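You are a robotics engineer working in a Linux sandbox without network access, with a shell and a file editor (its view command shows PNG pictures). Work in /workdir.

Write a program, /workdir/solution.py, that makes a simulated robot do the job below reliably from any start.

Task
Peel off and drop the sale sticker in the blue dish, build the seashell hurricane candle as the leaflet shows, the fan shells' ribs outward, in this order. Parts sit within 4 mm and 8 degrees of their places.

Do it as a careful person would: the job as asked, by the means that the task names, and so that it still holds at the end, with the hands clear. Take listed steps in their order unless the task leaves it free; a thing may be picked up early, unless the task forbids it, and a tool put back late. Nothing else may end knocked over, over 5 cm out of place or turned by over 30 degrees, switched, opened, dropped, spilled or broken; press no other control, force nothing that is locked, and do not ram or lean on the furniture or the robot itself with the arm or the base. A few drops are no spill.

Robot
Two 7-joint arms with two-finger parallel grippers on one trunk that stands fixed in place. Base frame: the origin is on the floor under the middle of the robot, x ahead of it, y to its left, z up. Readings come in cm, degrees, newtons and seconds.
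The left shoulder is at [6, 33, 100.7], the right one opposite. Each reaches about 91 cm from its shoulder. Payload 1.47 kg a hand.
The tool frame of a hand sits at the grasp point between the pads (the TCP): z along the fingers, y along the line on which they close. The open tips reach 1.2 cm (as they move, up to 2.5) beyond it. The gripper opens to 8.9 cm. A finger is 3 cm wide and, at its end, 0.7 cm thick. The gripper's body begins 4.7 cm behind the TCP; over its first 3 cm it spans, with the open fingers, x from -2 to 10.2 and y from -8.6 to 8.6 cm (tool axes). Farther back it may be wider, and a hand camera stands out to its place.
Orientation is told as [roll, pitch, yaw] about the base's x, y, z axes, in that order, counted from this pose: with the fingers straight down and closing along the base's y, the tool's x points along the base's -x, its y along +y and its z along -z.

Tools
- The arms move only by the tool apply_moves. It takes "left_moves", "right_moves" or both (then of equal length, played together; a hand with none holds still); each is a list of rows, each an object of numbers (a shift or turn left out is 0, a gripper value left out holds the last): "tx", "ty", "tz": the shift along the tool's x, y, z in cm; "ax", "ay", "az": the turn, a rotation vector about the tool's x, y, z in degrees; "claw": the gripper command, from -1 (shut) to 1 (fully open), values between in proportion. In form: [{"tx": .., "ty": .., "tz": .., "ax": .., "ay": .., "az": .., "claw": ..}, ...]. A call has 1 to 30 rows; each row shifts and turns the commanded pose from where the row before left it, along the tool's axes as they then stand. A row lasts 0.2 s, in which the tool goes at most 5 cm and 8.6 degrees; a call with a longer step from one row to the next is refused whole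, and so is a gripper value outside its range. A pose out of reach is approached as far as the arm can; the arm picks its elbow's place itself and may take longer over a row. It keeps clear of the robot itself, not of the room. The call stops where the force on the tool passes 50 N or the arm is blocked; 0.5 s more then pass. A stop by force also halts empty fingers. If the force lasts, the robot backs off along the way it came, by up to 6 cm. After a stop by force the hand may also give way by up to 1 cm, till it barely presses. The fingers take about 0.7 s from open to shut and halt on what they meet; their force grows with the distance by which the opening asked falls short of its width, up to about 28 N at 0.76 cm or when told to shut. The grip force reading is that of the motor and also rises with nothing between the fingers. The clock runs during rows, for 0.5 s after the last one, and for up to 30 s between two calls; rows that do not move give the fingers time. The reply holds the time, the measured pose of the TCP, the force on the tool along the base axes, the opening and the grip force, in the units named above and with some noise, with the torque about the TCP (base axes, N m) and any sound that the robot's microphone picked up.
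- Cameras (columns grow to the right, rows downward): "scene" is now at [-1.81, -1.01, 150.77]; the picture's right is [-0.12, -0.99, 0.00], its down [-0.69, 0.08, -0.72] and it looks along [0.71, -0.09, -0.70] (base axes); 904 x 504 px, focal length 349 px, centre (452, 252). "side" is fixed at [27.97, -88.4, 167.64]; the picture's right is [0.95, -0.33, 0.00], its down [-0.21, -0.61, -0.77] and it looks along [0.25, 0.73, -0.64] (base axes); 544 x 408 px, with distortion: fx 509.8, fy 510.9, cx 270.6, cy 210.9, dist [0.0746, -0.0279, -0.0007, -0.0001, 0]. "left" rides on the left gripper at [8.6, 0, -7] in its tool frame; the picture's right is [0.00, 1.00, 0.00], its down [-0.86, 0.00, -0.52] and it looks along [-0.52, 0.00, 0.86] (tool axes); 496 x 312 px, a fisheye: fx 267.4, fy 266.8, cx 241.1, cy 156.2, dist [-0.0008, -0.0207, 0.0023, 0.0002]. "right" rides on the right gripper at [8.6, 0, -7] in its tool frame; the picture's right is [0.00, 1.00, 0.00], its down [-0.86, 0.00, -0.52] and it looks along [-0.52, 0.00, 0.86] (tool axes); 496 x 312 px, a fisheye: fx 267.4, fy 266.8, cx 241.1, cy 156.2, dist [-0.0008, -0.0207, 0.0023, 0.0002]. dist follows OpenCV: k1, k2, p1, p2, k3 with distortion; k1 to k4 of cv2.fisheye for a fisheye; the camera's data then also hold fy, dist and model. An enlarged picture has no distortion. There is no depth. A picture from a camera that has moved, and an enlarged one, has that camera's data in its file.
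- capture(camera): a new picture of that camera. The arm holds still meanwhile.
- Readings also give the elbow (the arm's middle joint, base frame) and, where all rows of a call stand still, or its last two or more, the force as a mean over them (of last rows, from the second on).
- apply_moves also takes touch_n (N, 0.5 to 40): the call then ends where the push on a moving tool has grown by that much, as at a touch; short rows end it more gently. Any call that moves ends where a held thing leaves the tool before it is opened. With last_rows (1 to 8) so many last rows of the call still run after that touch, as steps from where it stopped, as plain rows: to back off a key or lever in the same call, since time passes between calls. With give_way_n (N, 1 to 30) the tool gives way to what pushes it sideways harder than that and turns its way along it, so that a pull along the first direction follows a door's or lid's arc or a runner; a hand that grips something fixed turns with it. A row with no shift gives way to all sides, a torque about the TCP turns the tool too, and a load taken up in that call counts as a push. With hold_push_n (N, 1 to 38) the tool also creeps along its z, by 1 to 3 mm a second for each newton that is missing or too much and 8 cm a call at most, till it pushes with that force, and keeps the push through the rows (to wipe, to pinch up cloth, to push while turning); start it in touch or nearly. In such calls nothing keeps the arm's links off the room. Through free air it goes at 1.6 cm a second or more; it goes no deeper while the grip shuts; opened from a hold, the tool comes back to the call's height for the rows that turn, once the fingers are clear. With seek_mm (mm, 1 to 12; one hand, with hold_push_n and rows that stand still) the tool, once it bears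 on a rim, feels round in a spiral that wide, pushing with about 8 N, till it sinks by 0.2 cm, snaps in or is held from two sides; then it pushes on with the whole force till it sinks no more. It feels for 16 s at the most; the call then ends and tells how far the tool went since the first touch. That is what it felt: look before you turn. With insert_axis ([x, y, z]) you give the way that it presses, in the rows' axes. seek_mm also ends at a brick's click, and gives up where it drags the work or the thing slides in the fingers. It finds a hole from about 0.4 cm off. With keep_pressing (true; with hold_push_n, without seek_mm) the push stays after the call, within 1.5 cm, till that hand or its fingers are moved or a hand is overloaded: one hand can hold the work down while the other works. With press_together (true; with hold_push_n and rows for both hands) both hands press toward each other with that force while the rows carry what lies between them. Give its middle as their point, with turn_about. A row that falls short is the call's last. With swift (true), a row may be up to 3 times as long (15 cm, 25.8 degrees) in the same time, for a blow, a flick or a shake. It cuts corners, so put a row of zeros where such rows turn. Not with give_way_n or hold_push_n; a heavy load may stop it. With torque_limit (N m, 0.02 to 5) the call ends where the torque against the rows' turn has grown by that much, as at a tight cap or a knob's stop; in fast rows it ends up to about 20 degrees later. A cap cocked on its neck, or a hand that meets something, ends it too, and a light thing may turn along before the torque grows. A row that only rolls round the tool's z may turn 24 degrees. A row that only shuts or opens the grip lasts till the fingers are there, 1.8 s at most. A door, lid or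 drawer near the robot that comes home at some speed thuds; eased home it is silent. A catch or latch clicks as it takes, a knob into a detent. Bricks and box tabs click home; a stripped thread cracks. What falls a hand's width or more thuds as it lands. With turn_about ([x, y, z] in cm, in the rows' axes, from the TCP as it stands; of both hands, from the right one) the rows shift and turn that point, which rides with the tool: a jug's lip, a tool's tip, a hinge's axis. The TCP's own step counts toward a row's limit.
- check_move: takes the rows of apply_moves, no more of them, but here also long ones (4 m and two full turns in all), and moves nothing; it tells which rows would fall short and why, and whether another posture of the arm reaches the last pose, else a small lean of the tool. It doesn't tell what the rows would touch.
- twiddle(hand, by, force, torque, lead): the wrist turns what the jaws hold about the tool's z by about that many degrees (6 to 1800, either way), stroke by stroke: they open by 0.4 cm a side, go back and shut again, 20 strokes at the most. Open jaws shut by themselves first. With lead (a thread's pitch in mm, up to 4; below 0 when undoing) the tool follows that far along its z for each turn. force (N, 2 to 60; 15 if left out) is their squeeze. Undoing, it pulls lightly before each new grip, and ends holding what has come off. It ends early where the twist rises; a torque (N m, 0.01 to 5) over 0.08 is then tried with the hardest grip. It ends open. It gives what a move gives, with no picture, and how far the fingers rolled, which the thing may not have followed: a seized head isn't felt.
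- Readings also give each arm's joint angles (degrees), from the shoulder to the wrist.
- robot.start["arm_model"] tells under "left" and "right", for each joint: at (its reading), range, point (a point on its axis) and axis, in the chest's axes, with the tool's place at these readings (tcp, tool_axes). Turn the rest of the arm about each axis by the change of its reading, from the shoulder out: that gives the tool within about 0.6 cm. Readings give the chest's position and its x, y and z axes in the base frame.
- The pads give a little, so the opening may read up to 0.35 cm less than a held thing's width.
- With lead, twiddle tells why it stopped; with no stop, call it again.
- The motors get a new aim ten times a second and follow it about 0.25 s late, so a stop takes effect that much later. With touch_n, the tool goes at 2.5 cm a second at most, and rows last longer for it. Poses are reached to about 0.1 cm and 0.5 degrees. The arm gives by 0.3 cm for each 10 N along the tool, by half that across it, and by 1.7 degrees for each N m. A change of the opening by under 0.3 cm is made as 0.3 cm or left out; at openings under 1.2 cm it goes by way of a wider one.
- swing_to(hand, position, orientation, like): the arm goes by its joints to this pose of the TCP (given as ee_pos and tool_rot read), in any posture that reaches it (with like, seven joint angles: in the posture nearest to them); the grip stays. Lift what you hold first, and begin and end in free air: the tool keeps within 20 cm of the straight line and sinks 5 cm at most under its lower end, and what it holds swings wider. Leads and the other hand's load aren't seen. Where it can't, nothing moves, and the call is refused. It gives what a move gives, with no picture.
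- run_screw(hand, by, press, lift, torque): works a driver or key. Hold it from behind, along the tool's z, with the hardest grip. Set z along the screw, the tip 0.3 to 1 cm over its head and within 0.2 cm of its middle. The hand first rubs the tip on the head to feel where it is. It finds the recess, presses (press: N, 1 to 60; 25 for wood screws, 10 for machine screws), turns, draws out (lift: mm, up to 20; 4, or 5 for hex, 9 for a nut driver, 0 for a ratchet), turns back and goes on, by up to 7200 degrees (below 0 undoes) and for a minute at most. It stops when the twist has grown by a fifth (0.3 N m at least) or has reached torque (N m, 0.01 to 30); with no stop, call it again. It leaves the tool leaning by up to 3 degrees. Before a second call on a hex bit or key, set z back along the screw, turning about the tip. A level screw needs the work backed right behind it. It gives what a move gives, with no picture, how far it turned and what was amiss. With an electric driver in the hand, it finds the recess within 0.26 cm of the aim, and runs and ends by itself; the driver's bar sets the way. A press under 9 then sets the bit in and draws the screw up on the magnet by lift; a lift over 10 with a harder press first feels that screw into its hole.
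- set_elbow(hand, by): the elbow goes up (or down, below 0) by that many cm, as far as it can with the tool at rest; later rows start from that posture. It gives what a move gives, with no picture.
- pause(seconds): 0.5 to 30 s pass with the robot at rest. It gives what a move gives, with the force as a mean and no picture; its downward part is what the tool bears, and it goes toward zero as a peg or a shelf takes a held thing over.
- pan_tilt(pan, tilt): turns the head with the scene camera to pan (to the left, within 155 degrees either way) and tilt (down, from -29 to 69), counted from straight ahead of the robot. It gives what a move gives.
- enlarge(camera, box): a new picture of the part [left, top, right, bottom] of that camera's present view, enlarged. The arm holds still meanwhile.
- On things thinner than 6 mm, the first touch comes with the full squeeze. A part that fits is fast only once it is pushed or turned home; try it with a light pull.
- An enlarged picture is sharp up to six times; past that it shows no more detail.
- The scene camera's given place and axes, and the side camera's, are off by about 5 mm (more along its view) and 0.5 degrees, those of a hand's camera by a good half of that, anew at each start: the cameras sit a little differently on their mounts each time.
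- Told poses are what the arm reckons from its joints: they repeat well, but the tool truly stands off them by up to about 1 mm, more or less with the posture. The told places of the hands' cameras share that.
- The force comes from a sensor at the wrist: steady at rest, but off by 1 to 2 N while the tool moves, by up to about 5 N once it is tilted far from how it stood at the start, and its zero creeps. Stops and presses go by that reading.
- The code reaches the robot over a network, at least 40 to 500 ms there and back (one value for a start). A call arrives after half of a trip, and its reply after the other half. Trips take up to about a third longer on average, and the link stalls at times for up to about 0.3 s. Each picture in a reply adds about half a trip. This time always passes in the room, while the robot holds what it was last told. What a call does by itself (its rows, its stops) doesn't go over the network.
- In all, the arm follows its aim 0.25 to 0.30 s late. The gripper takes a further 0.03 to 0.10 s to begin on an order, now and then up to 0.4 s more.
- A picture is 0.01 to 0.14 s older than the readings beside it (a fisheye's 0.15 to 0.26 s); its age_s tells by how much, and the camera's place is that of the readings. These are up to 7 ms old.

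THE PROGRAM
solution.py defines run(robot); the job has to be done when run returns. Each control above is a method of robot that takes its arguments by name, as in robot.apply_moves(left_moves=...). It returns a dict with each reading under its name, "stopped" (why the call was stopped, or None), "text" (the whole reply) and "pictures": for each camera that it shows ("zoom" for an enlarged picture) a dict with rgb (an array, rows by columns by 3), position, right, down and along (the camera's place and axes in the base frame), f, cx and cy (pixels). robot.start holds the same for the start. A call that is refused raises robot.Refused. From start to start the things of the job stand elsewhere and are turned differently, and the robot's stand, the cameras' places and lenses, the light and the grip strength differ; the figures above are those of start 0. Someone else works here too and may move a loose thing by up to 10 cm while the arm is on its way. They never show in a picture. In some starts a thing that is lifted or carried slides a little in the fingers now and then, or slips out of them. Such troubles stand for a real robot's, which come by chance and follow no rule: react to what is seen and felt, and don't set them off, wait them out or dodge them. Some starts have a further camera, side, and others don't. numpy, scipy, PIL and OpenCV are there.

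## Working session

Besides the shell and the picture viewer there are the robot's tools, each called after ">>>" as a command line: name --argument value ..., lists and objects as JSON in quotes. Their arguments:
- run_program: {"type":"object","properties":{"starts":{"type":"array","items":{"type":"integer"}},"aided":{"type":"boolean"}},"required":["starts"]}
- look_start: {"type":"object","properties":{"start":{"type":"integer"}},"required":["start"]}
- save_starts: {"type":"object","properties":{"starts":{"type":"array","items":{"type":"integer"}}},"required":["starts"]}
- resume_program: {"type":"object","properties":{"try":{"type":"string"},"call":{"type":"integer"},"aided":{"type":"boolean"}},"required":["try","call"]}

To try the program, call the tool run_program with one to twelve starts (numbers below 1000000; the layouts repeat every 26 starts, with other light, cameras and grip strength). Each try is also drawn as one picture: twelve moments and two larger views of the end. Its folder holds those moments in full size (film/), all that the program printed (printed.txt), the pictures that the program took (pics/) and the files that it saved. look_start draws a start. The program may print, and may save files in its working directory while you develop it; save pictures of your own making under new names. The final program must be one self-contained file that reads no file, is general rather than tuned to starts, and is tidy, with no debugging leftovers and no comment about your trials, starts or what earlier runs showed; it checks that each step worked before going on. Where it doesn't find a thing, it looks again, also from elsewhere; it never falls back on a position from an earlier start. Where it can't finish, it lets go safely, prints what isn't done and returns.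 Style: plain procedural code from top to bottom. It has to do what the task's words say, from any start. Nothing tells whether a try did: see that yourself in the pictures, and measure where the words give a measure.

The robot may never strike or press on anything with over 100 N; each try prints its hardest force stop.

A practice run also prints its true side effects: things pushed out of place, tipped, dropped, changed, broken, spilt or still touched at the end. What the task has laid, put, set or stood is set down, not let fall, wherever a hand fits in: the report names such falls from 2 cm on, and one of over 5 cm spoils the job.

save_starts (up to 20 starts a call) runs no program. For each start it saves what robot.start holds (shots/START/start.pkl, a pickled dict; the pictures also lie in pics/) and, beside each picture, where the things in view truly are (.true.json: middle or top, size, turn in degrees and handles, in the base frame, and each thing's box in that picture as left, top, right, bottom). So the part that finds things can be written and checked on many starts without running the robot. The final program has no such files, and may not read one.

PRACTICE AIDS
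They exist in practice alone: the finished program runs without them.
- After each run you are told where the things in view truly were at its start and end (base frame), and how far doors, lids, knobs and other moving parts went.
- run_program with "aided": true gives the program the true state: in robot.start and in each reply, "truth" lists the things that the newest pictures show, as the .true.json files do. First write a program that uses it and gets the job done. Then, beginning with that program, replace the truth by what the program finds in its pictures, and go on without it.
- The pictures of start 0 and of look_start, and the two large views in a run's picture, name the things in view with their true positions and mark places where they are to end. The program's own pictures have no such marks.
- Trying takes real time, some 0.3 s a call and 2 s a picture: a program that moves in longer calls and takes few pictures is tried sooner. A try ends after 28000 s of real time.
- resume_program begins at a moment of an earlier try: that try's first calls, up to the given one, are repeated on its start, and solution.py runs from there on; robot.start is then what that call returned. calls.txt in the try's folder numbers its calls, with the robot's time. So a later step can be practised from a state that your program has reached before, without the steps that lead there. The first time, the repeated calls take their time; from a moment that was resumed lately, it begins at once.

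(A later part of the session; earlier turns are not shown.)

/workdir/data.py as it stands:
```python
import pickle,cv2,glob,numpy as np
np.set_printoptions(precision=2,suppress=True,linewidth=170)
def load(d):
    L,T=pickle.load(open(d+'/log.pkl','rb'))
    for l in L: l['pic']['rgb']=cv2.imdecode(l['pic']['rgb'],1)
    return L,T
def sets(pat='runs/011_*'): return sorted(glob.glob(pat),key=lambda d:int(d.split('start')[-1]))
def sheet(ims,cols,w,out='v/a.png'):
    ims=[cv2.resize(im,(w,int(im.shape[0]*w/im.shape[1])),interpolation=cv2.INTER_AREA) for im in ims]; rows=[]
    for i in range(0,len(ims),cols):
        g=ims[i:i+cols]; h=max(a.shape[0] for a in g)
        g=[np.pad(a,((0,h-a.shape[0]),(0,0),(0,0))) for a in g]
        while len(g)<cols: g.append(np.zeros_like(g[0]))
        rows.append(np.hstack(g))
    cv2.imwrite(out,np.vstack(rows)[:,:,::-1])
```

```bash
cd /workdir && cat p6_plan.py p7_job.py
```

```text
# ---------------------------------------------------------------- choosing hand and grip
# Per kind: the width between the pads, the opening to come and go with, the height needed for a straight way in
# or out, and the variants: (sideways place and height of the grip on the thing, shift across the pad, depth of
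# the fingertips past it, lean, cost). Each variant is tried with the camera on every side of the thing.

LEANS = (0, 12, -12, 24, -24)
GRIP = {
    "dish": (0.2, 4, 2, [(0, 6.2, 0, 0, lean, 0) for lean in LEANS]),
    "fan": (0.75, 2.2, 2.2, [(0, 3.1, 0, 0.65, lean, 0) for lean in LEANS]),
    "spiral": (2.03, 3.2, 2.2, [(0, 2.75, 0, 0.8, lean, 0) for lean in LEANS]
               + [(0, 2.75, shift, 0.55, lean, 1 + abs(shift) + abs(lean) / 20) for lean in range(-96, 97, 12) for shift in (0, 0.7, -0.7)]),
    "glass": (5.6, 6.8, 5, [(0, 5.4, 0, depth, lean, 1.3 - depth) for lean in LEANS for depth in (1.3, 0.7)]),
    "candle": (4.5, 5.9, 5.4, [(0, 5.6, 0, depth, lean, 3 * (0.9 - depth)) for lean in LEANS for depth in (0.9, 0.5, 0.2)]
               + [(0, 5, 0, 1, lean, 3) for lean in range(-90, 91, 15)]),
    "chimney": (0.45, 2.6, 6, [(side, 10.6, 0, 1.4, lean, 0) for lean in LEANS for side in (6.25, -6.25)]),
}


def camera_sides(kind):
    return np.array([90, 270]) if kind == "fan" else np.arange(0, 360, 15)


def grips(thing):
    """The tool's poses for all grips of a thing, indexed by camera side and variant."""
    width, _, _, variants = GRIP[thing["kind"]]
    side, height, shift, depth, lean, _ = np.array(variants).T
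    R = tool_axes(0 * lean, lean)
    p = np.c_[0 * side, side, height] + R[..., 0] * shift[:, None] + R[..., 2] * (depth - tip_length(width))[:, None]
    around = thing["Q"] @ yawed(camera_sides(thing["kind"]))
    middle = thing["p"] + thing["Q"][:, 0] * (0.17 if thing["kind"] == "fan" else 0)
    return middle + p @ np.swapaxes(around, 1, 2), around[:, None] @ R


def awkwardness(hand, p, R, width, things, headroom=0):
    """A cost for each pose of the hand; it is infinite out of reach and where the gripper would touch something."""
    reach, roll = np.maximum(stretch(hand, p, R), stretch(hand, p + headroom * UP, R))
    slope = np.degrees(np.arccos(np.clip(-R[..., 2, 2], -1, 1)))
    cost = 0.3 * np.clip(reach - 61, 0, None) + 0.05 * np.clip(roll - 115, 0, None) + 0.03 * slope + 0.1 * np.clip(slope - 60, 0, None)
    fine = (reach < 64) & (roll < 153) & (slope < 92)
    if fine.any():
        cloud = placed(gripper_points(width), p[fine], R[fine])
        room, floor = clearance(cloud, things), (cloud[..., 2] - safe_level(cloud)).min(-1)
        cost[fine] += np.where((room > 0.1) & (floor > 0.15), 5 * np.clip(1.3 - room, 0, None) ** 2, np.inf)
    return np.where(fine, cost, np.inf)


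def strains(thing, hand):
    """The cost of each grip of the thing where it stands."""
    (p, R), (_, wide, headroom, variants) = grips(thing), GRIP[thing["kind"]]
    fine = abs(R[..., 2, 1]) < 0.27
    if thing.get("sticker"):
        fine &= abs(wrap(camera_sides("glass"), 180))[:, None] <= 30
    cost = np.full(fine.shape, np.inf)
    cost[fine] = awkwardness(hand, p[fine], R[fine], wide, others(thing), headroom * (0.3 + 0.7 * ("seat" in thing)))
    return cost + np.array(variants)[:, 5] + thing.get("extra", 0)


def keyed(thing):
    """Whether the thing's turn about its own axis matters."""
    return thing["kind"] == "fan" or thing.get("sticker", False)


def rolled_level(thing):
    """A fallen round thing with its own y axis level, so that two of the camera sides close the fingers level."""
    if tilt_of(thing["Q"]) < 12 or keyed(thing):
        return thing
    return dict(thing, Q=leaning(azimuth(thing["Q"][:, 2]), tilt_of(thing["Q"])))


def choose(things, goals, hands=SHOULDER):
    """The easiest way to take one of the things to one of the goals with one grip, or None."""
    plans = []
    for hand in hands if things and goals else []:
        starts = [(thing, strains(thing, hand)) for thing in map(rolled_level, things)]
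        for goal in goals if any(np.isfinite(start).any() for _, start in starts) else []:
            end = strains(dict(goal, name=things[0].get("name")) if len(things) == 1 else goal, hand)
            for thing, start in starts:
                total = start + (end if keyed(goal) else end.min(0))
                total += S["troubles"] * 0.3 * np.random.default_rng(S["troubles"]).random(total.shape)
                cost = total.min() + (length(pose(hand)[0] - PARKED[hand][0]) < 2) - 0.02 * goal["p"][0]
                plans.append(dict(cost=cost, hand=hand, thing=thing, goal=goal, grip=np.unravel_index(total.argmin(), total.shape)))
    return min([plan for plan in plans if np.isfinite(plan["cost"])], key=lambda plan: plan["cost"], default=None)


def free_spots(thing, count=6):
    """Flat places on the board or the rack with room round them, as upright poses of the thing."""
    radius = BODY[thing["kind"]][:, 3].max()
    points = on_board(*grid(np.arange(-7.5, 8, 1.5), np.arange(-30, 31, 1.5)).T, BOARD)
    points[:, 2] = level(points, radius + 1)
    holes = np.array([carried(t, S["board"]["p"], S["board"]["Q"])["p"] for t in RACK_SEATS])
    flat = (level(points, -radius - 0.5) == points[:, 2]) & (points[:, 2] < WAX) & (length((points[:, None] - holes)[..., :2]).min(1) > 2.5)
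    room = np.where(flat, clearance(points[:, None] * [1, 1, 0], others(thing)) - radius, 0)
    score, spots = np.where(room > 2, np.minimum(room, 5) - 0.1 * length(points - S["bed"]["p"]), -np.inf), []
    while len(spots) < count and np.isfinite(score.max()):
        spots.append(dict(kind=thing["kind"], p=points[score.argmax()], Q=np.eye(3), name=thing.get("name")))
        score[length(points - spots[-1]["p"]) < 6] = -np.inf
    if keyed(thing):
        return [dict(spot, Q=yawed(a), sticker=thing.get("sticker", False)) for spot in spots for a in range(0, 360, 45)]
    return spots


def laid_down(spot, towards):
    Q, kind = leaning(towards, 85 if spot["kind"] == "spiral" else 90), spot["kind"]
    return dict(spot, Q=Q, p=spot["p"] + UP * BODY[kind][:, 3].max() - Q[:, 2] * MIDDLE[kind])


def make_way(things, goals, hands=SHOULDER):
    """A move that brings one of the things nearer to a goal which no single grip takes it to, or None."""
    for thing in things:
        spots = free_spots(thing)
        onward = [dict(spot, extra=plan["cost"]) for spot in spots for plan in [choose([spot], goals, hands)] if plan]
        plan = choose([thing], onward)
        if not plan and tilt_of(thing["Q"]) > 30:
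            lying = [(laid_down(spot, towards), spot) for spot in onward for towards in (180, 135, 225, 90, 270)]
            plan = choose([thing], [dict(a, extra=then["cost"]) for a, b in lying for then in [choose([a], [b])] if then])
        if plan:
            return plan
    movable = [t for t in S["loose"] if t["kind"] != "dish" and t["name"] not in S["shifted"]]
    for neighbour in sorted(movable, key=lambda t: min(length(t["p"] - thing["p"]) for thing in things)):
        if 0 < min(length(neighbour["p"] - thing["p"]) for thing in things) < 14:
            plan = choose([neighbour], [spot for spot in free_spots(neighbour) if all(length(spot["p"] - t["p"]) > 14 for t in things)])
            if plan:
                return dict(plan, shifting=True)


def next_move(kind):
    """The next move toward filling the seats of a kind; a far seat may be filled from a near one by the other hand."""
    numbers = [k for k, s in enumerate(SEATS) if s["kind"] == kind]
    empty, filled = [target(k) for k in numbers if k not in S["seated"]], [seat(k) for k in numbers if k in S["seated"]]
    loose = [t for t in S["loose"] if t["kind"] == kind]
    check(loose, f"a {kind} wasn't found")
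    return choose(loose, empty) or choose([s for s in filled if choose(loose, [s])], empty) or make_way(loose, empty)

# ---------------------------------------------------------------- picking and placing

# PLAY: how far a held thing is apt to slide down in the fingers, and to swing about three axes.
# HOVER: the heights over its seat at which it is looked at on the way down.

HOVER = {"fan": (6.2, 3.8, 2.1), "spiral": (6.2, 3.8, 2.1), "glass": (7.2, 2.1), "candle": (7.5, 5.5), "chimney": (9.6, 6, 2.1)}
PLAY = {"fan": (0.04, [1.5, 2.5, 1]), "spiral": (0.04, [3, 4, 0]), "glass": (0.4, [0.7, 3, 0]), "candle": (0.4, [0.7, 3, 0]), "chimney": (0.3, [1, 2, 1.5])}


def gripping(hand, kind):
    return abs(opening(hand) - GRIP[kind][0]) < {"chimney": 0.33, "fan": 0.12}.get(kind, 0.4)


def holding(hand):
    return opening(hand) > 0.1


def forget(thing):
    S["loose"] = [t for t in S["loose"] if t["name"] != thing.get("name")]
    S["seated"] = [k for k in S["seated"] if k != thing.get("seat")]


def clear_of(thing, p, R):
    """How far the hand has to rise from a grip for its fingertips to be above the thing."""
    tips = placed(gripper_points(GRIP[thing["kind"]][1]), p, R)[:, 2].min()
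    return surface_of(thing)[:, 2].max() + 1.2 + 1.8 * thing.get("sticker", 0) - tips


def close_views(hand, thing):
    """Close pictures of a thing from the hand and, unless the arm is in the way, from the head."""
    views = look([hand, "scene"], centre_of(thing), 3 + 1.3 * BODY[thing["kind"]][:, 3].max())
    return [view for view in views if view["camera"] == hand or colour_at(view, surface_of(thing))[1].mean() > 0.15]


def pick(plan):
    """Looks from above, goes down, looks again and grips; plans anew if the thing has moved."""
    hand, thing, kind = plan["hand"], plan["thing"], plan["thing"]["kind"]
    park(other_hand(hand))
    p, R = (a[plan["grip"]] for a in grips(thing))
    above = clear_of(thing, p, R) * UP
    travel(hand, p + above, within_reach(hand, p + above, R), GRIP[kind][1])
    for attempt in range(4):
        seen = sight(thing, close_views(hand, thing))
        check(seen, f"the {kind} isn't where it was")
        moved, thing = length(centre_of(seen) - centre_of(thing)), seen
        if "name" in thing:
            S["loose"] = [thing if t["name"] == thing["name"] else t for t in S["loose"]]
        down = length(pose(hand)[0] - p) < 0.4
        if down and moved < 0.3:
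            break
        if down or moved > 1:
            rise(hand, max(0.1, (p + above - pose(hand)[0])[2]))
        if moved > 1:
            return False
        p, R = (a[plan["grip"]] for a in grips(thing))
        go(hand, [(p + above - 0.5 * UP, within_reach(hand, p + above, R))])
        if move(hand, [(p, R)], step=0.5, touch_n=4):
            rise(hand, (p + above - pose(hand)[0])[2])
    else:
        check(False, f"the fingers didn't get round the {kind}")
    set_jaws(hand, 0)
    if not gripping(hand, kind):
        set_jaws(hand, GRIP[kind][1])
        check(False, f"the {kind} wasn't gripped")
    load = relative(thing, *pose(hand))
    load["p"][1] = relative(thing, *(a[plan["grip"]] for a in grips(thing)))["p"][1]
    forget(thing)
    S["held"][hand] = dict({key: load[key] for key in load if key != "seat"}, grip=plan["grip"], origin=thing)
    stopped = rise(hand, 2, 0.6)
    check(not stopped and holding(hand), f"the {kind} didn't come up: {stopped}")
    return True


def measure_held(hand, views):
    """Measures how the thing sits in the fingers; it may have slid or swung there. For a shell, the peg counts most."""
    thing, (p, R) = held(hand), pose(hand)
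    across = unit(np.cross(R[:, 1], UP))
    axes = np.array([across, R[:, 1], np.cross(across, R[:, 1])]).T
    slide, twist = PLAY[thing["kind"]]
    seen = settle(thing, views, [0.12, 0.08, slide], twist, axes=axes)
    if seen["score"] > 0.15:
        if thing["kind"] in ("fan", "spiral") and tilt_of(seen["Q"]) < 30:
            seen = settle(seen, [dict(view, band=(0, seen["p"][2] + 1.5)) for view in views], [0.08, 0.06, 0], [0, 0, 0], FINE[2:], axes)
        S["held"][hand] = relative(with_sticker(seen, views) if thing.get("sticker") else seen, p, R)


def tool_for(hand, goal, side):
    """The tool's pose that brings the held thing to the goal."""
    load = S["held"][hand]
    R = grips(goal)[1][side, load["grip"][1]]
    R = turn(np.degrees(np.cross(R @ load["Q"][:, 2], goal["Q"][:, 2]))) @ R
    return goal["p"] - R @ load["p"], R


def easiest_goal(hand, goals):
    load, options = S["held"][hand], []
    for goal in goals:
        cost = strains(goal, hand)[:, load["grip"][1]]
        side = load["grip"][0] if keyed(goal) else cost.argmin()
        options.append((cost[side], side, goal))
    cost, side, goal = min(options, key=lambda option: option[0], default=(np.inf, 0, None))
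    check(np.isfinite(cost), f"there is no place to set the {load['kind']} down")
    return goal, side


def aim_at(hand, goal, side):
    """Brings the held thing just over the goal, measuring it and the bed on the way; returns the goal as it now is.

    The hand's pictures from all heights count together, as only the held thing keeps its place in them.
    """
    kind, sunk, earlier = goal["kind"], goal.get("sunk", 0), []
    heights = HOVER[kind] if "seat" in goal else (sunk + 4, sunk + 1.5)
    for attempt in range(3):
        p, R = tool_for(hand, goal, side)
        travel(hand, p + heights[0] * UP, within_reach(hand, p + heights[0] * UP, R))
        if "seat" not in goal or measure_bed(look([hand], S["bed"]["p"] + UP, 9)):
            break
        check(attempt < 2 and find_bed(), "the wax bed isn't where it was")
        goal, side = easiest_goal(hand, [target(goal["seat"])])
    for height in heights:
        if height < heights[0]:
            p, R = tool_for(hand, goal, side)
            go(hand, [(p + height * UP, within_reach(hand, p + height * UP, R))], step=0.5, touch_n=4)
        views = unobstructed(close_views(hand, dict(held(hand), p=held(hand)["p"] - UP)), held(hand))
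        if "seat" in goal:
            if height == heights[1 if kind == "chimney" else -1]:
                check(measure_bed(look([hand], S["bed"]["p"] + UP, 9)), "the wax bed has moved")
            goal = target(goal["seat"])
        if height < heights[0] or kind not in ("fan", "spiral"):
            measure_held(hand, views + [dict(view, aim=centre_of(held(hand)), **mount(hand)) for view in earlier])
        earlier += views[:1]
    return goal, side


def is_down(hand, goal):
    """Whether the held thing has gone all the way in; the hand also stops high if the thing has slid in the fingers."""
    thing = held(hand)
    high = (thing["p"] - goal["p"])[2]
    if high < 0.55 or high > goal.get("sunk", 0) + 2:
        return high < 0.55
    views = close_views(hand, thing)
    heights = [0, high] + [goal["sunk"] - 0.1] * (high > goal.get("sunk", 9))
    trials = [dict(thing, p=thing["p"] + (height - high) * UP) for height in heights]
    scores = [settle(t, unobstructed(views, t), [0.1, 0.1, 0.08], [2, 2, 0])["score"] for t in trials]
    chosen = np.argmax(np.array(scores) + 0.05 * (np.array(heights) > 0))
    S["held"][hand] = relative(trials[chosen], *pose(hand))
    return chosen == 0


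def lower(hand, goal, side, force):
    """Lowers the held thing straight into its place, till it touches."""
    (p, R), sunk = tool_for(hand, goal, side), goal.get("sunk", 0)
    move(hand, [(p - 0.3 * UP, R)], step=0.4 if sunk > 2 else 0.16, touch_n=force)
    check(holding(hand), f"the {goal['kind']} left the fingers")
    return (held(hand)["p"] - goal["p"])[2] < 0.55


def place(hand, goals):
    """Sets the held thing down at the easiest of the goals; if it lands on a rim, aims anew, and at last feels for the hole."""
    goal, side = easiest_goal(hand, goals)
    kind, sunk = goal["kind"], goal.get("sunk", 0)
    for attempt in range(4):
        goal, side = aim_at(hand, goal, side)
        p, R = tool_for(hand, goal, side)
        go(hand, [(p + (sunk + 0.8) * UP, R)], step=0.3, touch_n=3)
        wait()
        if lower(hand, goal, side, 3) or sunk and lower(hand, goal, side, 4) or is_down(hand, goal):
            break
        if sunk and attempt >= 2:
            send(hand, [{"tx": 0.0}] * 5, hold_push_n=5, seek_mm=3, insert_axis=[float(v) for v in -pose(hand)[1][2]])
            if is_down(hand, goal):
                break
        rise(hand, 1.5, 0.6)
    else:
        check(False, f"the {kind} didn't go into its place")
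    thing = dict(held(hand), p=goal["p"], Q=held(hand)["Q"] if goal.get("sticker") else goal["Q"])
    set_jaws(hand, GRIP[kind][1])
    S["held"][hand] = None
    if "seat" in goal:
        S["seated"].append(goal["seat"])
    else:
        note([dict(kind=kind, p=thing["p"], Q=thing["Q"], sticker=goal.get("sticker", False), score=1)])
    check(not rise(hand, clear_of(thing, *pose(hand)), 1.5), "the hand didn't come free")
    if "seat" in goal:
        measure_bed(look([hand], S["bed"]["p"] + UP, 9))
        check(in_place(seat(goal["seat"]), close_views(hand, goal)), f"the {kind} doesn't sit right")
    elif tilt_of(goal["Q"]) > 30:
        seen = inspect(S["loose"].pop())
        check(seen, f"the {kind} has rolled away")
        note([seen])


def transfer(plan):
    check(plan, "no grip was found")
    if pick(plan):
        place(plan["hand"], [plan["goal"]])
        if plan.get("shifting"):
            S["shifted"].append(S["named"])


# ---------------------------------------------------------------- the sticker

PEEL_PATH = ((1, 0.6), (1.8, 1.8), (2.6, 2.8), (3.4, 3.8), (4.6, 4.4), (7, 4.4))


def pinch_pose(glass, lean):
    """The left tool's pose on the sticker's free tab; it leans away from the right hand, which leans by lean."""
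    R = glass["Q"] @ turn([0, 60 - lean, 0]) @ tool_axes(-90)
    return glass["p"] + glass["Q"] @ [2.6, 0, 6.95] - R[:, 2] * tip_length(0.2), R


def peeling_places():
    """Poses of the glass low over the bed, the sticker to the left, at which both hands have room."""
    off_middle, lean = abs(camera_sides("glass") - 180)[:, None], np.array(GRIP["glass"][3])[:, 4]
    extra = np.where((off_middle <= 30) & (lean > 0), 0.08 * off_middle + 0.05 * (24 - lean), np.inf)
    goals = []
    for shift in grid([-7, -3], [-3, 2, 7], [3, 7]):
        goal = dict(kind="glass", p=S["bed"]["p"] + shift, Q=yawed(90), sticker=True)
        p, R = pinch_pose(goal, 18)
        path = p + [[0, 0, 0], [0, 4.6, -4.4], [0, 7, -4.4]]
        cost = awkwardness("left", path, np.tile(R, (3, 1, 1)), 2.2, [t for t in others() if t["kind"] != "glass"], 3).max()
        if np.isfinite(cost) and clearance(surface_of(goal)[None], [t for t in others() if t["kind"] != "glass"])[0] > 1:
            goals.append(dict(goal, extra=extra + cost + 0.3 * shift[2]))
    return goals


def peel():
    """The right hand holds the glass while the left pinches the sticker's tab and pulls it outward and down."""
    glasses = [t for t in S["loose"] if t.get("sticker")]
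    check(glasses, "the glass with the sticker wasn't found")
    goals = peeling_places()
    plan = choose(glasses, goals, ["right"])
    if not plan:
        return transfer(make_way(glasses, goals, ["right"]))
    if not pick(plan):
        return
    travel("right", *tool_for("right", plan["goal"], plan["grip"][0]))
    lean = GRIP["glass"][3][plan["grip"][1]][4]
    for attempt in range(3):
        p, R = pinch_pose(held("right"), lean)
        if not attempt:
            travel("left", p - 10 * R[:, 2], R, 2.2)
        go("left", [(p - 4 * R[:, 2], R)], step=2)
        measure_held("right", look(["left", "right", "scene"], centre_of(held("right")) + UP, 6))
        glass = held("right")
        p, R = pinch_pose(glass, lean)
        go("left", [(p - 3 * R[:, 2], R)])
        move("left", [(p, R)], step=0.5, touch_n=4)
        set_jaws("left", 0)
        if opening("left") > 0.07:
            move("left", [(p + glass["Q"] @ [out, 0, -down], R) for out, down in PEEL_PATH], step=0.3)
            left_on = share(look(["right", "scene"], centre_of(glass), 6), patch_of_sticker(held("right"), 0), yellow)
            if left_on < 0.1 and opening("left") > 0.07:
                S["sticker"], S["held"]["right"]["sticker"] = "in the hand", False
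                return
            check(left_on >= 0.1, "the sticker has left the fingers")
        set_jaws("left", 2.2)
    check(False, "the sticker didn't come off")


def find_dish(middle, half):
    """Looks for the dish round middle and notes where it stands; returns it, or None."""
    for dish in blobs("dish", look(["left", "scene"], middle, half), middle, half, 1):
        S["loose"] = [t for t in S["loose"] if t["kind"] != "dish"]
        note([dict(dish, score=1)])
        return S["loose"][-1]


def drop_sticker():
    """Lets the sticker go low over the dish, and looks whether it lies in it."""
    dish = next((t for t in S["loose"] if t["kind"] == "dish"), None)
    for attempt in range(4):
        if not dish:
            park("left")
            dish = find_dish(on_board(0, 22, 93), 22) or find_dish(on_board(0, -22, 93), 22)
        check(dish, "the blue dish wasn't found")
        cost = strains(dish, "left")
        check(np.isfinite(cost.min()), "the blue dish is out of reach")
        p, R = (a[np.unravel_index(cost.argmin(), cost.shape)] for a in grips(dish))
        travel("left", p + 5 * UP, within_reach("left", p + 5 * UP, R))
        was, dish = dish, find_dish(dish["p"], 13)
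        if dish and length(dish["p"] - was["p"]) < 1.2:
            break
    else:
        check(False, "the hand didn't get over the blue dish")
    go("left", [(p + dish["p"] - was["p"], R)], step=1.5)
    S["sticker"] = "let go"
    set_jaws("left", GRIP["dish"][1])
    rise("left", 7)
    inside = dish["p"] + UP + np.vstack([heading(np.arange(0, 360, 5)) * r for r in np.arange(0.2, 3.4, 0.2)])
    if share(look(["left", "scene"], dish["p"], 7), inside, yellow) > 0.01:
        S["sticker"] = "in the dish"


# ---------------------------------------------------------------- the job

def put_down(hand):
    load = S["held"][hand]
    origin = [load["origin"]] if "seat" in load["origin"] or load["kind"] == "fan" else []
    spots = free_spots(load)
    place(hand, origin + [dict(spot, extra=3) for spot in spots]
          + [dict(laid_down(spot, a), extra=9) for spot in spots for a in range(0, 360, 45) if tilt_of(load["origin"]["Q"]) > 30])


def let_go(hand):
    """Lowers what the hand holds till it touches, opens, and draws back."""
    p, R = pose(hand)
    move(hand, [(p - (surface_of(held(hand))[:, 2].min() - COUNTER) * UP, R)], step=0.3, touch_n=3)
    set_jaws(hand, GRIP[S["held"][hand]["kind"]][1])
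    S["held"][hand] = None


def recover():
    """After a mishap: empties the hands safely and lifts them clear."""
    for hand in SHOULDER:
        if not holding(hand):
            S["held"][hand] = None
        p, R = pose(hand)
        if length(p - pose(other_hand(hand))[0]) < 20 and not S["held"][hand]:
            move(hand, [(p - 8 * R[:, 2], R)], step=1.5)
        elif p[2] < 108 and not S["held"][hand]:
            rise(hand, 6, 1.5)
    for hand in SHOULDER:
        if S["held"][hand]:
            try:
                park(other_hand(hand))
                put_down(hand)
            except (RuntimeError, S["robot"].Refused) as trouble:
                print("While setting down:", trouble)
                if S["held"][hand]:
                    let_go(hand)
                rise(hand, 6, 1.5)
    S["unsure"] = S["sticker"] != "in the hand"


def undone():
    sticker = [] if S["sticker"] in ("let go", "in the dish") else ["sticker"]
    return sticker + [s["kind"] for k, s in enumerate(SEATS) if k not in S["seated"]]


def step():
    if S["unsure"]:
        survey()
    elif S["sticker"] == "in the hand":
        drop_sticker()
    elif S["held"]["right"]:
        park("left")
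        put_down("right")
    elif S["sticker"] == "on the glass":
        peel()
    else:
        transfer(next_move(undone()[0]))


def run(robot):
    S.update(robot=robot, reading=robot.start, arm_model=robot.start["arm_model"], held=dict.fromkeys(SHOULDER), loose=[], seated=[], shifted=[], named=0,
             troubles=0, unsure=True, pan=None, sticker="on the glass", bed=dict(Q=np.eye(3)), calibrated=dict.fromkeys(SHOULDER, 0),
             correction={camera: np.zeros(6) for camera in ("left", "right", "scene")},
             lenses={hand: robot.capture(camera=hand)["pictures"][hand] for hand in SHOULDER})
    for _ in range(70):
        if S["troubles"] > 9 or not (undone() or S["unsure"]):
            break
        try:
            step()
        except (RuntimeError, robot.Refused) as trouble:
            print("Trouble:", trouble)
            S["troubles"] += 1
            recover()
    for hand in SHOULDER:
        try:
            park(hand)
        except (RuntimeError, robot.Refused) as trouble:
            print("Trouble:", trouble)
    if S["sticker"] == "let go":
        print("The sticker was let go over the dish, but wasn't seen in it.")
    print("Not done: " + ", ".join(undone()) if undone() else "The hurricane candle is built.")
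```

```bash
cd /workdir && cat dev.py ed.py sh.py vis.py; cat tab.txt | head -40; ls runs | tail -20
```

```text
# ---- development logging
import time as _time, pickle as _pickle, traceback as _tb
np.set_printoptions(precision=2,suppress=True,linewidth=200)
D={'truth':None,'n':0,'log':None}
_NAME={'fan':'fan shell','spiral':'spiral','glass':'small glass','candle':'candle','chimney':'chimney','dish':'blue dish','bed':'wax bed'}
_HC={'fan':2.2,'spiral':2.8,'glass':3.1,'candle':3.75,'chimney':6,'dish':.95,'bed':0}
def _log(*a):
    if D['log'] is None: D['log']=open('log.txt','w')
    print('%4.0f'%S['reading']['time'],*a,file=D['log'],flush=True)
def _err(t,R=None):
    T=D['truth']
    if not T or not t: return ''
    T=T['things'] if isinstance(T,dict) else T
    c=t['p']+t['Q'][:,2]*_HC[t['kind']]; L=[x for x in T if _NAME[t['kind']] in x['name'] and 'size' in x]
    if not L: return 'err?'
    b=min(L,key=lambda x:length(c-x['centre'])); e=c-b['centre']
    return 'err%s t%.0f/%s'%(e if R is None else e@R,tilt_of(t['Q']),b['tilt'])+(' yaw%.0f'%wrap(azimuth(t['Q'][:,0])-b['yaw']-270,90 if t['kind']=='bed' else 360) if t['kind'] in('bed','fan') or t.get('sticker') else '')
def _draw(tag,views,ths):
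    D['n']+=1; ims=[]
    for v in views:
        im=v['rgb'].astype(float); im=(im*(240/np.percentile(im,98))).clip(0,255).astype('uint8')
        im[cv2.morphologyEx(v['hidden'].astype('uint8'),cv2.MORPH_GRADIENT,np.ones((2,2)))>0]=(0,200,0)
        for t in ths:
            if t and t['kind'] in OUTLINE:
                u,T=projected(t['kind'],v,t['p'][None],t['Q'][None])
                for a,b in zip(u[0],T[0]):
                    if abs(b)>1e-3 and abs(a)<3000:
                        b=b*scale_of(v)*.25; cv2.line(im,(int((a-b).real*8),int((a-b).imag*8)),(int((a+b).real*8),int((a+b).imag*8)),(0,60,255),1,cv2.LINE_AA,3)
        ims.append(im[:496,204:700] if im.shape[1]>800 and tag!='survey' else im[:496])
    if ims: cv2.imwrite('d%03d_%s.jpg'%(D['n'],tag),np.hstack([np.pad(i,((0,496-len(i)),(0,0),(0,0))) for i in ims])[:,:,::-1],[1,88])
    return '#%d'%D['n']
def _dump(tag,views,thing):
    V=[{k:(cv2.imencode('.png',x)[1] if k=='rgb' else x) for k,x in v.items() if isinstance(k,str) and k not in('colours',)} for v in views]
    _pickle.dump((V,thing,{k:x for k,x in S.items() if k not in('robot','lenses')},D['truth']),open('d%03d_%s.pkl'%(D['n'],tag),'wb'))
class _Proxy:
    def __init__(s,r): s.r=r; s.start=r.start; s.Refused=r.Refused
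    def __getattr__(s,n):
        def f(**k):
            r=getattr(s.r,n)(**k); D['truth']=r.get('truth',D['truth']); D['calls']=D.get('calls',0)+1
            if 'seek_mm' in k: _log('   SEEK',(r['stopped'] or '')[30:70],[l[-40:] for l in r['text'].split('\n') if 'since' in l])
            elif n=='set_elbow': D['elb']=D.get('elb',0)+1; D['elb']<4 and _log('   ELBOW',k['hand'],S['reading'][k['hand']+'_elbow'],r[k['hand']+'_elbow'],'%.1f s'%(r['time']-S['reading']['time']),r['stopped'])
            elif r.get('stopped') and not D.get('quiet'): _log('   STOP',r['stopped'][11:70],[(r[h+'_ee_pos'],r[h+'_contact_force']) for h in SHOULDER if h+'_moves' in k])
            if 'heard' in r.get('text',''): _log('   HEARD',[l for l in r['text'].split('\n') if 'heard' in l])
            return r
        return f
def _wrap(name,after=None,before=None):
    f=globals()[name]
    def g(*a,**k):
        x=before(*a,**k) if before else None
        r=f(*a,**k)
        if after: after(r,x,*a,**k)
        return r
    globals()[name]=g
def _sc(t): return '%.2f'%t['score'] if t else 'None'
_wrap('settle',lambda r,x,*a,**k:D.update(last=r))
_wrap('sight',lambda r,x,t,v:(_log('  sight',t['kind'],_sc(r),_sc(D['last']),'moved %.2f'%length(centre_of(r)-centre_of(t)) if r else '',_err(r or t),_draw('sight',v,[r or t])),_dump('sight',v,t)))
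_wrap('measure_held',lambda r,x,h,v:(_log('  held',_sc(D['last']),'before',x[0],'after',_err(held(h),pose(h)[1]),_draw('held',v,[held(h)])),_dump('held',v,(h,x[1]))),lambda h,v:(_err(held(h),pose(h)[1]),dict(S['held'][h])))
_wrap('measure_bed',lambda r,x,v:(_log('  bed',r,_sc(D['last']),'moved',(S['bed']['p']-x['p'])[:2],_err(S['bed']),_draw('bed',v,[S['bed']])),_dump('bed',v,x)) if not r or D['last']['score']<.35 or length(S['bed']['p']-x['p'])>.15 else 0,lambda v:S['bed'])
_wrap('in_place',lambda r,x,t,v:(_log('  in_place',t['kind'],r,_sc(D['last']),'off',centre_of(D['last'])-centre_of(t),'tilt %.0f'%tilt_of(D['last']['Q']),'seat',_err(t),_draw('in',v,[D['last']])),_dump('in',v,t)))
_wrap('inspect',lambda r,x,t:_log('  inspect',_sc(t),centre_of(t),'->',_sc(r),_sc(D['last']),_err(r or t),'az %.0f'%azimuth(D['last']['Q'][:,2]),_draw('inspect',D['views'][-2:],[D['last']])))
_wrap('look',lambda r,x,*a:D.update(views=(D.get('views',[])+r)[-8:]))
_wrap('calibrate',lambda r,x,h:_log('  calibrate',h,'%.2f'%S['calibrated'][h],S['correction'][h]))
_wrap('search',lambda r,x,areas:(_log(' search',*['%s %s %s'%(t['kind'][:2],_sc(t),centre_of(t).round(0).astype(int)) for t in S['loose'] if t['name']>x[0]],S['seated']),[_draw('survey',v,S['loose']) for v,_,_ in areas]),lambda areas:[S['named']]+[(D.update(n=D['n']+1),_dump('area',v,(m,h))) for v,m,h in areas])
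_wrap('pick',None,lambda pl:_log('PICK call',D['calls'],pl['hand'],pl['thing']['kind'],pl['thing'].get('seat',''),centre_of(pl['thing']).round(1),'tilt %.0f'%tilt_of(pl['thing']['Q']),'->',pl['goal'].get('seat',pl['goal']['p']),'side',camera_sides(pl['thing']['kind'])[pl['grip'][0]],GRIP[pl['thing']['kind']][3][pl['grip'][1]][:5],'cost %.1f'%pl['cost']))
_wrap('set_jaws',lambda r,x,h,w:_log('  jaws',h,w,'->',opening(h),x,'F',S['reading'][h+'_contact_force']),lambda h,w:('foot %.2f'%held(h)['p'][2]+' '+_err(held(h))) if held(h) and w else '')
_wrap('lower',lambda r,x,h,g,s,f:(D.update(quiet=0),_log('  lower',f,r,'high %.2f'%(held(h)['p']-g['p'])[2],'touch' if S['reading']['stopped'] else '')),lambda *a:D.update(quiet=1))
_wrap('is_down',lambda r,x,h,g:(_log('  is_down',r,'high %.2f'%(held(h)['p']-g['p'])[2],_err(held(h)),_draw('down',D['views'][-2:],[held(h)])),_dump('down',D['views'][-2:],(h,x,g))),lambda h,g:dict(S['held'][h]))
_wrap('recover',None,lambda:_log('TROUBLE',_tb.format_exc().strip().split('\n')[-1],[l.split(', in ')[-1] for l in _tb.format_exc().split('\n') if ', in ' in l and not l.endswith(' g')]))
_wrap('drop_sticker',lambda r,x:_log('STICKER',S['sticker'],'%.3f'%D['share'],_draw('dish',D['views'][-2:],[])))
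_wrap('share',lambda r,x,*a:D.update(share=np.max(r)))
_wrap('peel',lambda r,x:_log('PEEL',S['sticker'],'left %.2f'%D['share'],opening('left'),_draw('peel',D['views'][-2:],[held('right')])))
_rec=recover
def recover():
    _rec()
    if S['troubles']>=3: S['troubles']=99
_run=run
def run(robot):
    t0=_time.process_time()
    try: _run(_Proxy(robot))
    except Exception: _log('CRASH',_tb.format_exc()); print(_tb.format_exc()[-600:])
    _log('END',undone(),'troubles',S['troubles'],'cpu %.0f'%(_time.process_time()-t0))
import glob
def rep(a,b,n=1):
    hits=[f for f in sorted(glob.glob('/workdir/p[0-9]_*.py'))+['/workdir/dev.py'] if a in open(f).read()]
    assert len(hits)==1 and (n==0 or open(hits[0]).read().count(a)==n),(hits,a[:70])
    s=open(hits[0]).read(); open(hits[0],'w').write(s.replace(a,b))
def func(name,new):
    import re
    for f in sorted(glob.glob('/workdir/p[0-9]_*.py')):
        s=open(f).read(); m=re.search(r'^def %s\(.*?(?=^\S|\Z)'%name,s,re.S|re.M)
        if m:
            tail='\n\n' if m.end()<len(s) else ''
            open(f,'w').write(s[:m.start()]+(new.strip('\n')+'\n'+tail if new else '')+s[m.end():]); return
    assert 0,name
import cv2,numpy as np,sys,glob
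run=sys.argv[1]; tiles=[]
for a in sys.argv[2:]:
    s,n=a.split('/'); im=cv2.imread(glob.glob('runs/%s_start%s/d%03d_*.jpg'%(run,s,int(n)))[0])
    for x in range(0,im.shape[1],496):
        t=im[:,x:x+496]; t=np.pad(t,((0,0),(0,496-t.shape[1]),(0,0))); cv2.putText(t,a,(5,18),0,.6,(255,255,255),2); tiles.append(t)
c=3 if len(tiles)>4 else 2
while len(tiles)%c: tiles.append(0*tiles[0])
im=np.vstack([np.hstack(tiles[i:i+c]) for i in range(0,len(tiles),c)])
cv2.imwrite('v/a.png',cv2.resize(im,None,fx=.85,fy=.85,interpolation=cv2.INTER_AREA) if c==3 else im)
import time
for f in sorted(__import__('glob').glob('/workdir/p[0-9]_*.py')): exec(open(f).read())
from data import load,sets,sheet
def mk(l):
    v=dict(l['pic']); v['camera']=l['hand']; v['tag']=l['tag']; v['pose']=l['pose']
    v['aim']=np.array(l['P']) if l['P'] is not None else None
    if v['aim'] is None:
        S.setdefault('correction',{c:np.zeros(6) for c in('left','right','scene')}); h,w=v['rgb'].shape[:2]; v['aim']=on_level(v,np.array([w/2,h/2]),94)
    v['solids']=[]; v['hidden']=np.zeros(v['rgb'].shape[:2],bool); v['band']=None; return v
def draw(v,ths,gain=True,k=1):
    im=v['rgb'].astype(float)
    if gain: im=im*(240/np.percentile(im,98))
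    im=cv2.resize(im.clip(0,255).astype('uint8'),None,fx=k,fy=k,interpolation=cv2.INTER_CUBIC)
    for t in ths:
        u,T=projected(t['kind'],v,t['p'][None],t['Q'][None])
        for a,b in zip(u[0],T[0]):
            if abs(b)>1e-3 and abs(a)<3000:
                b=b*scale_of(v)*.3; a=(a+.5+.5j)*k-.5-.5j; b*=k
                cv2.line(im,(int((a-b).real*8),int((a-b).imag*8)),(int((a+b).real*8),int((a+b).imag*8)),(0,60,255),1,cv2.LINE_AA,3)
        if 'score' in t:
            c=pixels(v,t['p'])*k
            if abs(c).max()<3000: cv2.putText(im,'%.2f'%t['score'],(int(c[0]),int(c[1])+12),0,.45,(255,0,0),1)
    return im
def tr(T,name):
    out=[]
    for t in T:
        if name in t['name'] and 'size' in t and all(np.linalg.norm(np.array(t['centre'])-o['centre'])>.5 for o in out): out.append(t)
    return out
def unfish(l,P,half,n=496):
    from base import project
    p=l['pic']; v=dict(p); v.pop('model'); A=np.array([p['right'],p['down'],p['along']]).T; q=(P-p['position'])@A
    v['f']=n/2/half*q[2]; v['cx']=n/2-v['f']*q[0]/q[2]; v['cy']=n/2-v['f']*q[1]/q[2]
    u,w=np.meshgrid(np.arange(n),np.arange(n)); ray=np.dstack([(u-v['cx'])/v['f'],(w-v['cy'])/v['f'],np.ones_like(u)])
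    m=project(p,p['position']+ray.reshape(-1,3)@A.T).reshape(n,n,2).astype('float32'); v['rgb']=cv2.remap(p['rgb'],m[...,0],m[...,1],cv2.INTER_CUBIC)
    return mk(dict(l,pic=v,P=P))
def fingview(l):
    p=l['pic']; A=np.array([p['right'],p['down'],p['along']]).T; B=np.array([[0,1,0],[-.856,0,-.517],[-.517,0,.856]]).T
    tcp,R=l['pose']
    v=unfish(l,tcp+R@[0,0,.5],7); return v,dict(kind='fingers',p=tcp,Q=R)
MOUNT=unit(np.array([[0,1,0],[-.856,0,-.517],[-.517,0,.856]]))
def own(v):
    if v['camera']!='scene':
        p,R=v['pose']; v['position']=p+R@LENS; v['right'],v['down'],v['along']=MOUNT@R.T
    return v
def prep(d):
    S['correction']={c:np.zeros(6) for c in('left','right','scene')}
    L,T=load(d); V=[own(mk(l)) for l in L if l['tag']!='fingers']; by=lambda *tags:[v for v in V if v['tag'] in tags]
    for h in('left','right'):
        v,t=fingview([l for l in L if l['tag']=='fingers' and l['hand']==h][0]); snap(t,own(v),(.5,.3,.15,.1),np.array([.2]*3+[.3]*3),True)
    t=tr(T,'wax bed')[0]; bed=snap(dict(kind='bed',p=np.array(t['centre']),Q=yawed(t['yaw'])),by('bed')[2],(.5,.3,.1),np.array([1,1,.02,0,0,3]))
    v=by('sbed')[0]; b=settle(bed,[v],[.6,.6,0],[0,0,1]); S['correction']['scene'][:3]=camera_pose(v)[1].T@(bed['p']-b['p'])
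    snap(bed,v,(.3,.1),np.array([.5,.5,.7,.5,.5,.5]),True)
    bd=peaks('board',by('sleft','sright'),*upright(span(54,10,.3),span(-5,16,.3),[BOARD],span(0,6,1.5)),.2)[0]; bd=settle(bd,by('sleft','sright'),[.3,.3,0],[0,0,.7])
    return by,T,bed,bd
import pickle,glob
np.set_printoptions(precision=2,suppress=True,linewidth=200)
def undump(f):
    V,t,s,T=pickle.load(open(f,'rb')); S.clear(); S.update(s)
    for v in V: v['rgb']=cv2.imdecode(v['rgb'],1)
    [hide([v],[]) for v in V if "band" not in v]; return V,t,(T['things'] if isinstance(T,dict) else T)
_NAME={'fan':'fan shell','spiral':'spiral','glass':'small glass','candle':'candle','chimney':'chimney','dish':'blue dish','bed':'wax bed'}
_HC={'fan':2.2,'spiral':2.8,'glass':3.1,'candle':3.75,'chimney':6,'dish':.95,'bed':0}
def err(t,T):
    c=t['p']+t['Q'][:,2]*_HC[t['kind']]; L=[x for x in T if _NAME[t['kind']] in x['name'] and 'size' in x]
    b=min(L,key=lambda x:length(c-x['centre'])); return np.r_[c-b['centre'],wrap(azimuth(t['Q'][:,0])-b['yaw']-270),tilt_of(t['Q'])-b['tilt']]
== 0 ['scene', 'right', 'left', 'side'] [0.0, 0.01, 100.69] [-6.9, 44.2] [34.77, 18.0, 120.81] [36.09, -15.4, 119.65]
   blue dish              [45.6, 27.4, 93.1] [8.4, 8.2, 1.9] yaw 4.0 tilt 24 [90.4, 95.7]
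   brown spiral shell     [50.7, 19.4, 95.0] [2.1, 2.0, 5.6] yaw -113.0 tilt 0 [92.2, 97.8]
   brown spiral shell     [51.8, 14.0, 95.0] [2.1, 2.0, 5.6] yaw -135.0 tilt 0 [92.2, 97.8]
   brown spiral shell     [54.6, 29.1, 93.8] [2.1, 2.0, 5.6] yaw -178.0 tilt 0 [91.0, 96.6]
   brown spiral shell     [68.1, 13.8, 93.8] [2.1, 2.0, 5.6] yaw -176.0 tilt 0 [91.0, 96.6]
   glass chimney          [60.5, -40.7, 97.8] [12.8, 12.8, 12.0] yaw -64.0 tilt 8 [90.8, 104.8]
   pink fan shell         [61.2, 6.7, 94.4] [3.7, 1.0, 4.4] yaw -90.0 tilt 0 [92.2, 96.6]
   pink fan shell         [61.2, 12.3, 94.4] [3.7, 1.0, 4.4] yaw -90.0 tilt 0 [92.2, 96.6]
   pink fan shell         [61.2, 17.9, 94.4] [3.7, 1.0, 4.4] yaw -90.0 tilt 0 [92.2, 96.6]
   pink fan shell         [61.2, 23.5, 94.4] [3.7, 1.0, 4.4] yaw -90.0 tilt 0 [92.2, 96.6]
   project board          [53.8, -6.0, 92.1] [66.0, 22.6, 2.2] yaw -90.0 tilt 0 [91.0, 93.2]
   sale sticker           [42.2, -21.3, 97.9] [1.8, 4.6, 0.6] yaw -132.0 tilt 90 [95.6, 100.2]
   small glass            [44.4, -23.3, 95.3] [5.6, 5.6, 6.2] yaw -132.0 tilt 0 [92.2, 98.4]
   tall orange candle     [46.8, 8.0, 95.9] [4.5, 4.5, 7.5] yaw -90.0 tilt 0 [92.2, 99.7]
   wax bed                [53.8, -6.0, 93.4] [15.0, 15.0, 2.4] yaw -90.0 tilt 0 [92.2, 94.6]
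   wax pouring pitcher    [54.0, 42.0, 99.1] [14.4, 9.9, 12.6] yaw -130.0 tilt 0 [92.8, 105.4]
== 1 ['scene', 'right', 'left', 'side'] [-0.01, 0.0, 100.69] [0.2, 46.2] [33.55, 20.17, 120.93] [37.85, -10.08, 121.99]
   blue dish              [42.4, 27.0, 93.2] [8.4, 8.2, 1.9] yaw -89.0 tilt 0 [92.2, 94.1]
   brown spiral shell     [50.6, 19.2, 95.0] [2.1, 2.0, 5.6] yaw -89.0 tilt 0 [92.2, 97.8]
   brown spiral shell     [50.7, 13.6, 95.0] [2.1, 2.0, 5.6] yaw -89.0 tilt 0 [92.2, 97.8]
   brown spiral shell     [59.8, 29.0, 95.0] [2.1, 2.0, 5.6] yaw 175.0 tilt 0 [92.2, 97.8]
   brown spiral shell     [61.6, 21.9, 93.8] [2.1, 2.0, 5.6] yaw -68.0 tilt 0 [91.0, 96.6]
   glass chimney          [53.1, -24.6, 98.2] [12.8, 12.8, 12.0] yaw -89.0 tilt 0 [92.2, 104.2]
   pink fan shell         [56.4, 24.8, 94.4] [3.7, 1.0, 4.4] yaw -89.0 tilt 0 [92.2, 96.6]
   pink fan shell         [56.4, 30.4, 94.4] [3.7, 1.0, 4.4] yaw -89.0 tilt 0 [92.2, 96.6]
   pink fan shell         [56.5, 13.6, 94.4] [3.7, 1.0, 4.4] yaw -89.0 tilt 0 [92.2, 96.6]
   pink fan shell         [56.5, 19.2, 94.4] [3.7, 1.0, 4.4] yaw -89.0 tilt 0 [92.2, 96.6]
   project board          [49.3, 0.9, 92.1] [66.0, 22.6, 2.2] yaw -89.0 tilt 0 [91.0, 93.2]
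   sale sticker           [38.8, -25.7, 97.9] [1.8, 4.6, 0.6] yaw -36.0 tilt 90 [95.6, 100.2]
   small glass            [40.6, -23.2, 95.3] [5.6, 5.6, 6.2] yaw -36.0 tilt 0 [92.2, 98.4]
   tall orange candle     [43.8, 15.9, 95.9] [4.5, 4.5, 7.5] yaw 164.0 tilt 0 [92.2, 99.7]
   wax bed                [49.3, 0.9, 93.4] [15.0, 15.0, 2.4] yaw -89.0 tilt 0 [92.2, 94.6]
   wax pouring pitcher    [49.0, 47.0, 99.1] [14.4, 9.9, 12.6] yaw -130.0 tilt 0 [92.8, 105.4]
== 2 ['scene', 'right', 'left', 'side'] [-0.01, 0.01, 100.69] [-13.6, 45.5] [38.02, 9.61, 121.74] [34.07, -19.4, 123.14]
   blue dish              [47.2, 19.9, 93.2] [8.4, 8.2, 1.9] yaw -13.0 tilt 0 [92.2, 94.1]
   brown spiral shell     [48.2, 10.0, 95.0] [2.1, 2.0, 5.6] yaw 109.0 tilt 0 [92.2, 97.8]
   brown spiral shell     [55.3, 12.9, 95.0] [2.1, 2.0, 5.6] yaw -90.0 tilt 0 [92.2, 97.8]
   brown spiral shell     [57.9, 23.5, 93.8] [2.1, 2.0, 5.6] yaw 39.0 tilt 0 [91.0, 96.6]
   brown spiral shell     [60.5, -24.9, 95.0] [2.1, 2.0, 5.6] yaw -5.0 tilt 0 [92.2, 97.8]
012_start6
012_start7
013_start5
014_start14
015_start0
015_start1
015_start2
015_start8
016_start0
016_start5
017_start0
017_start5
018_start0
018_start3
018_start5
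018_start6
019_start1
019_start3
019_start5
019_start6
```

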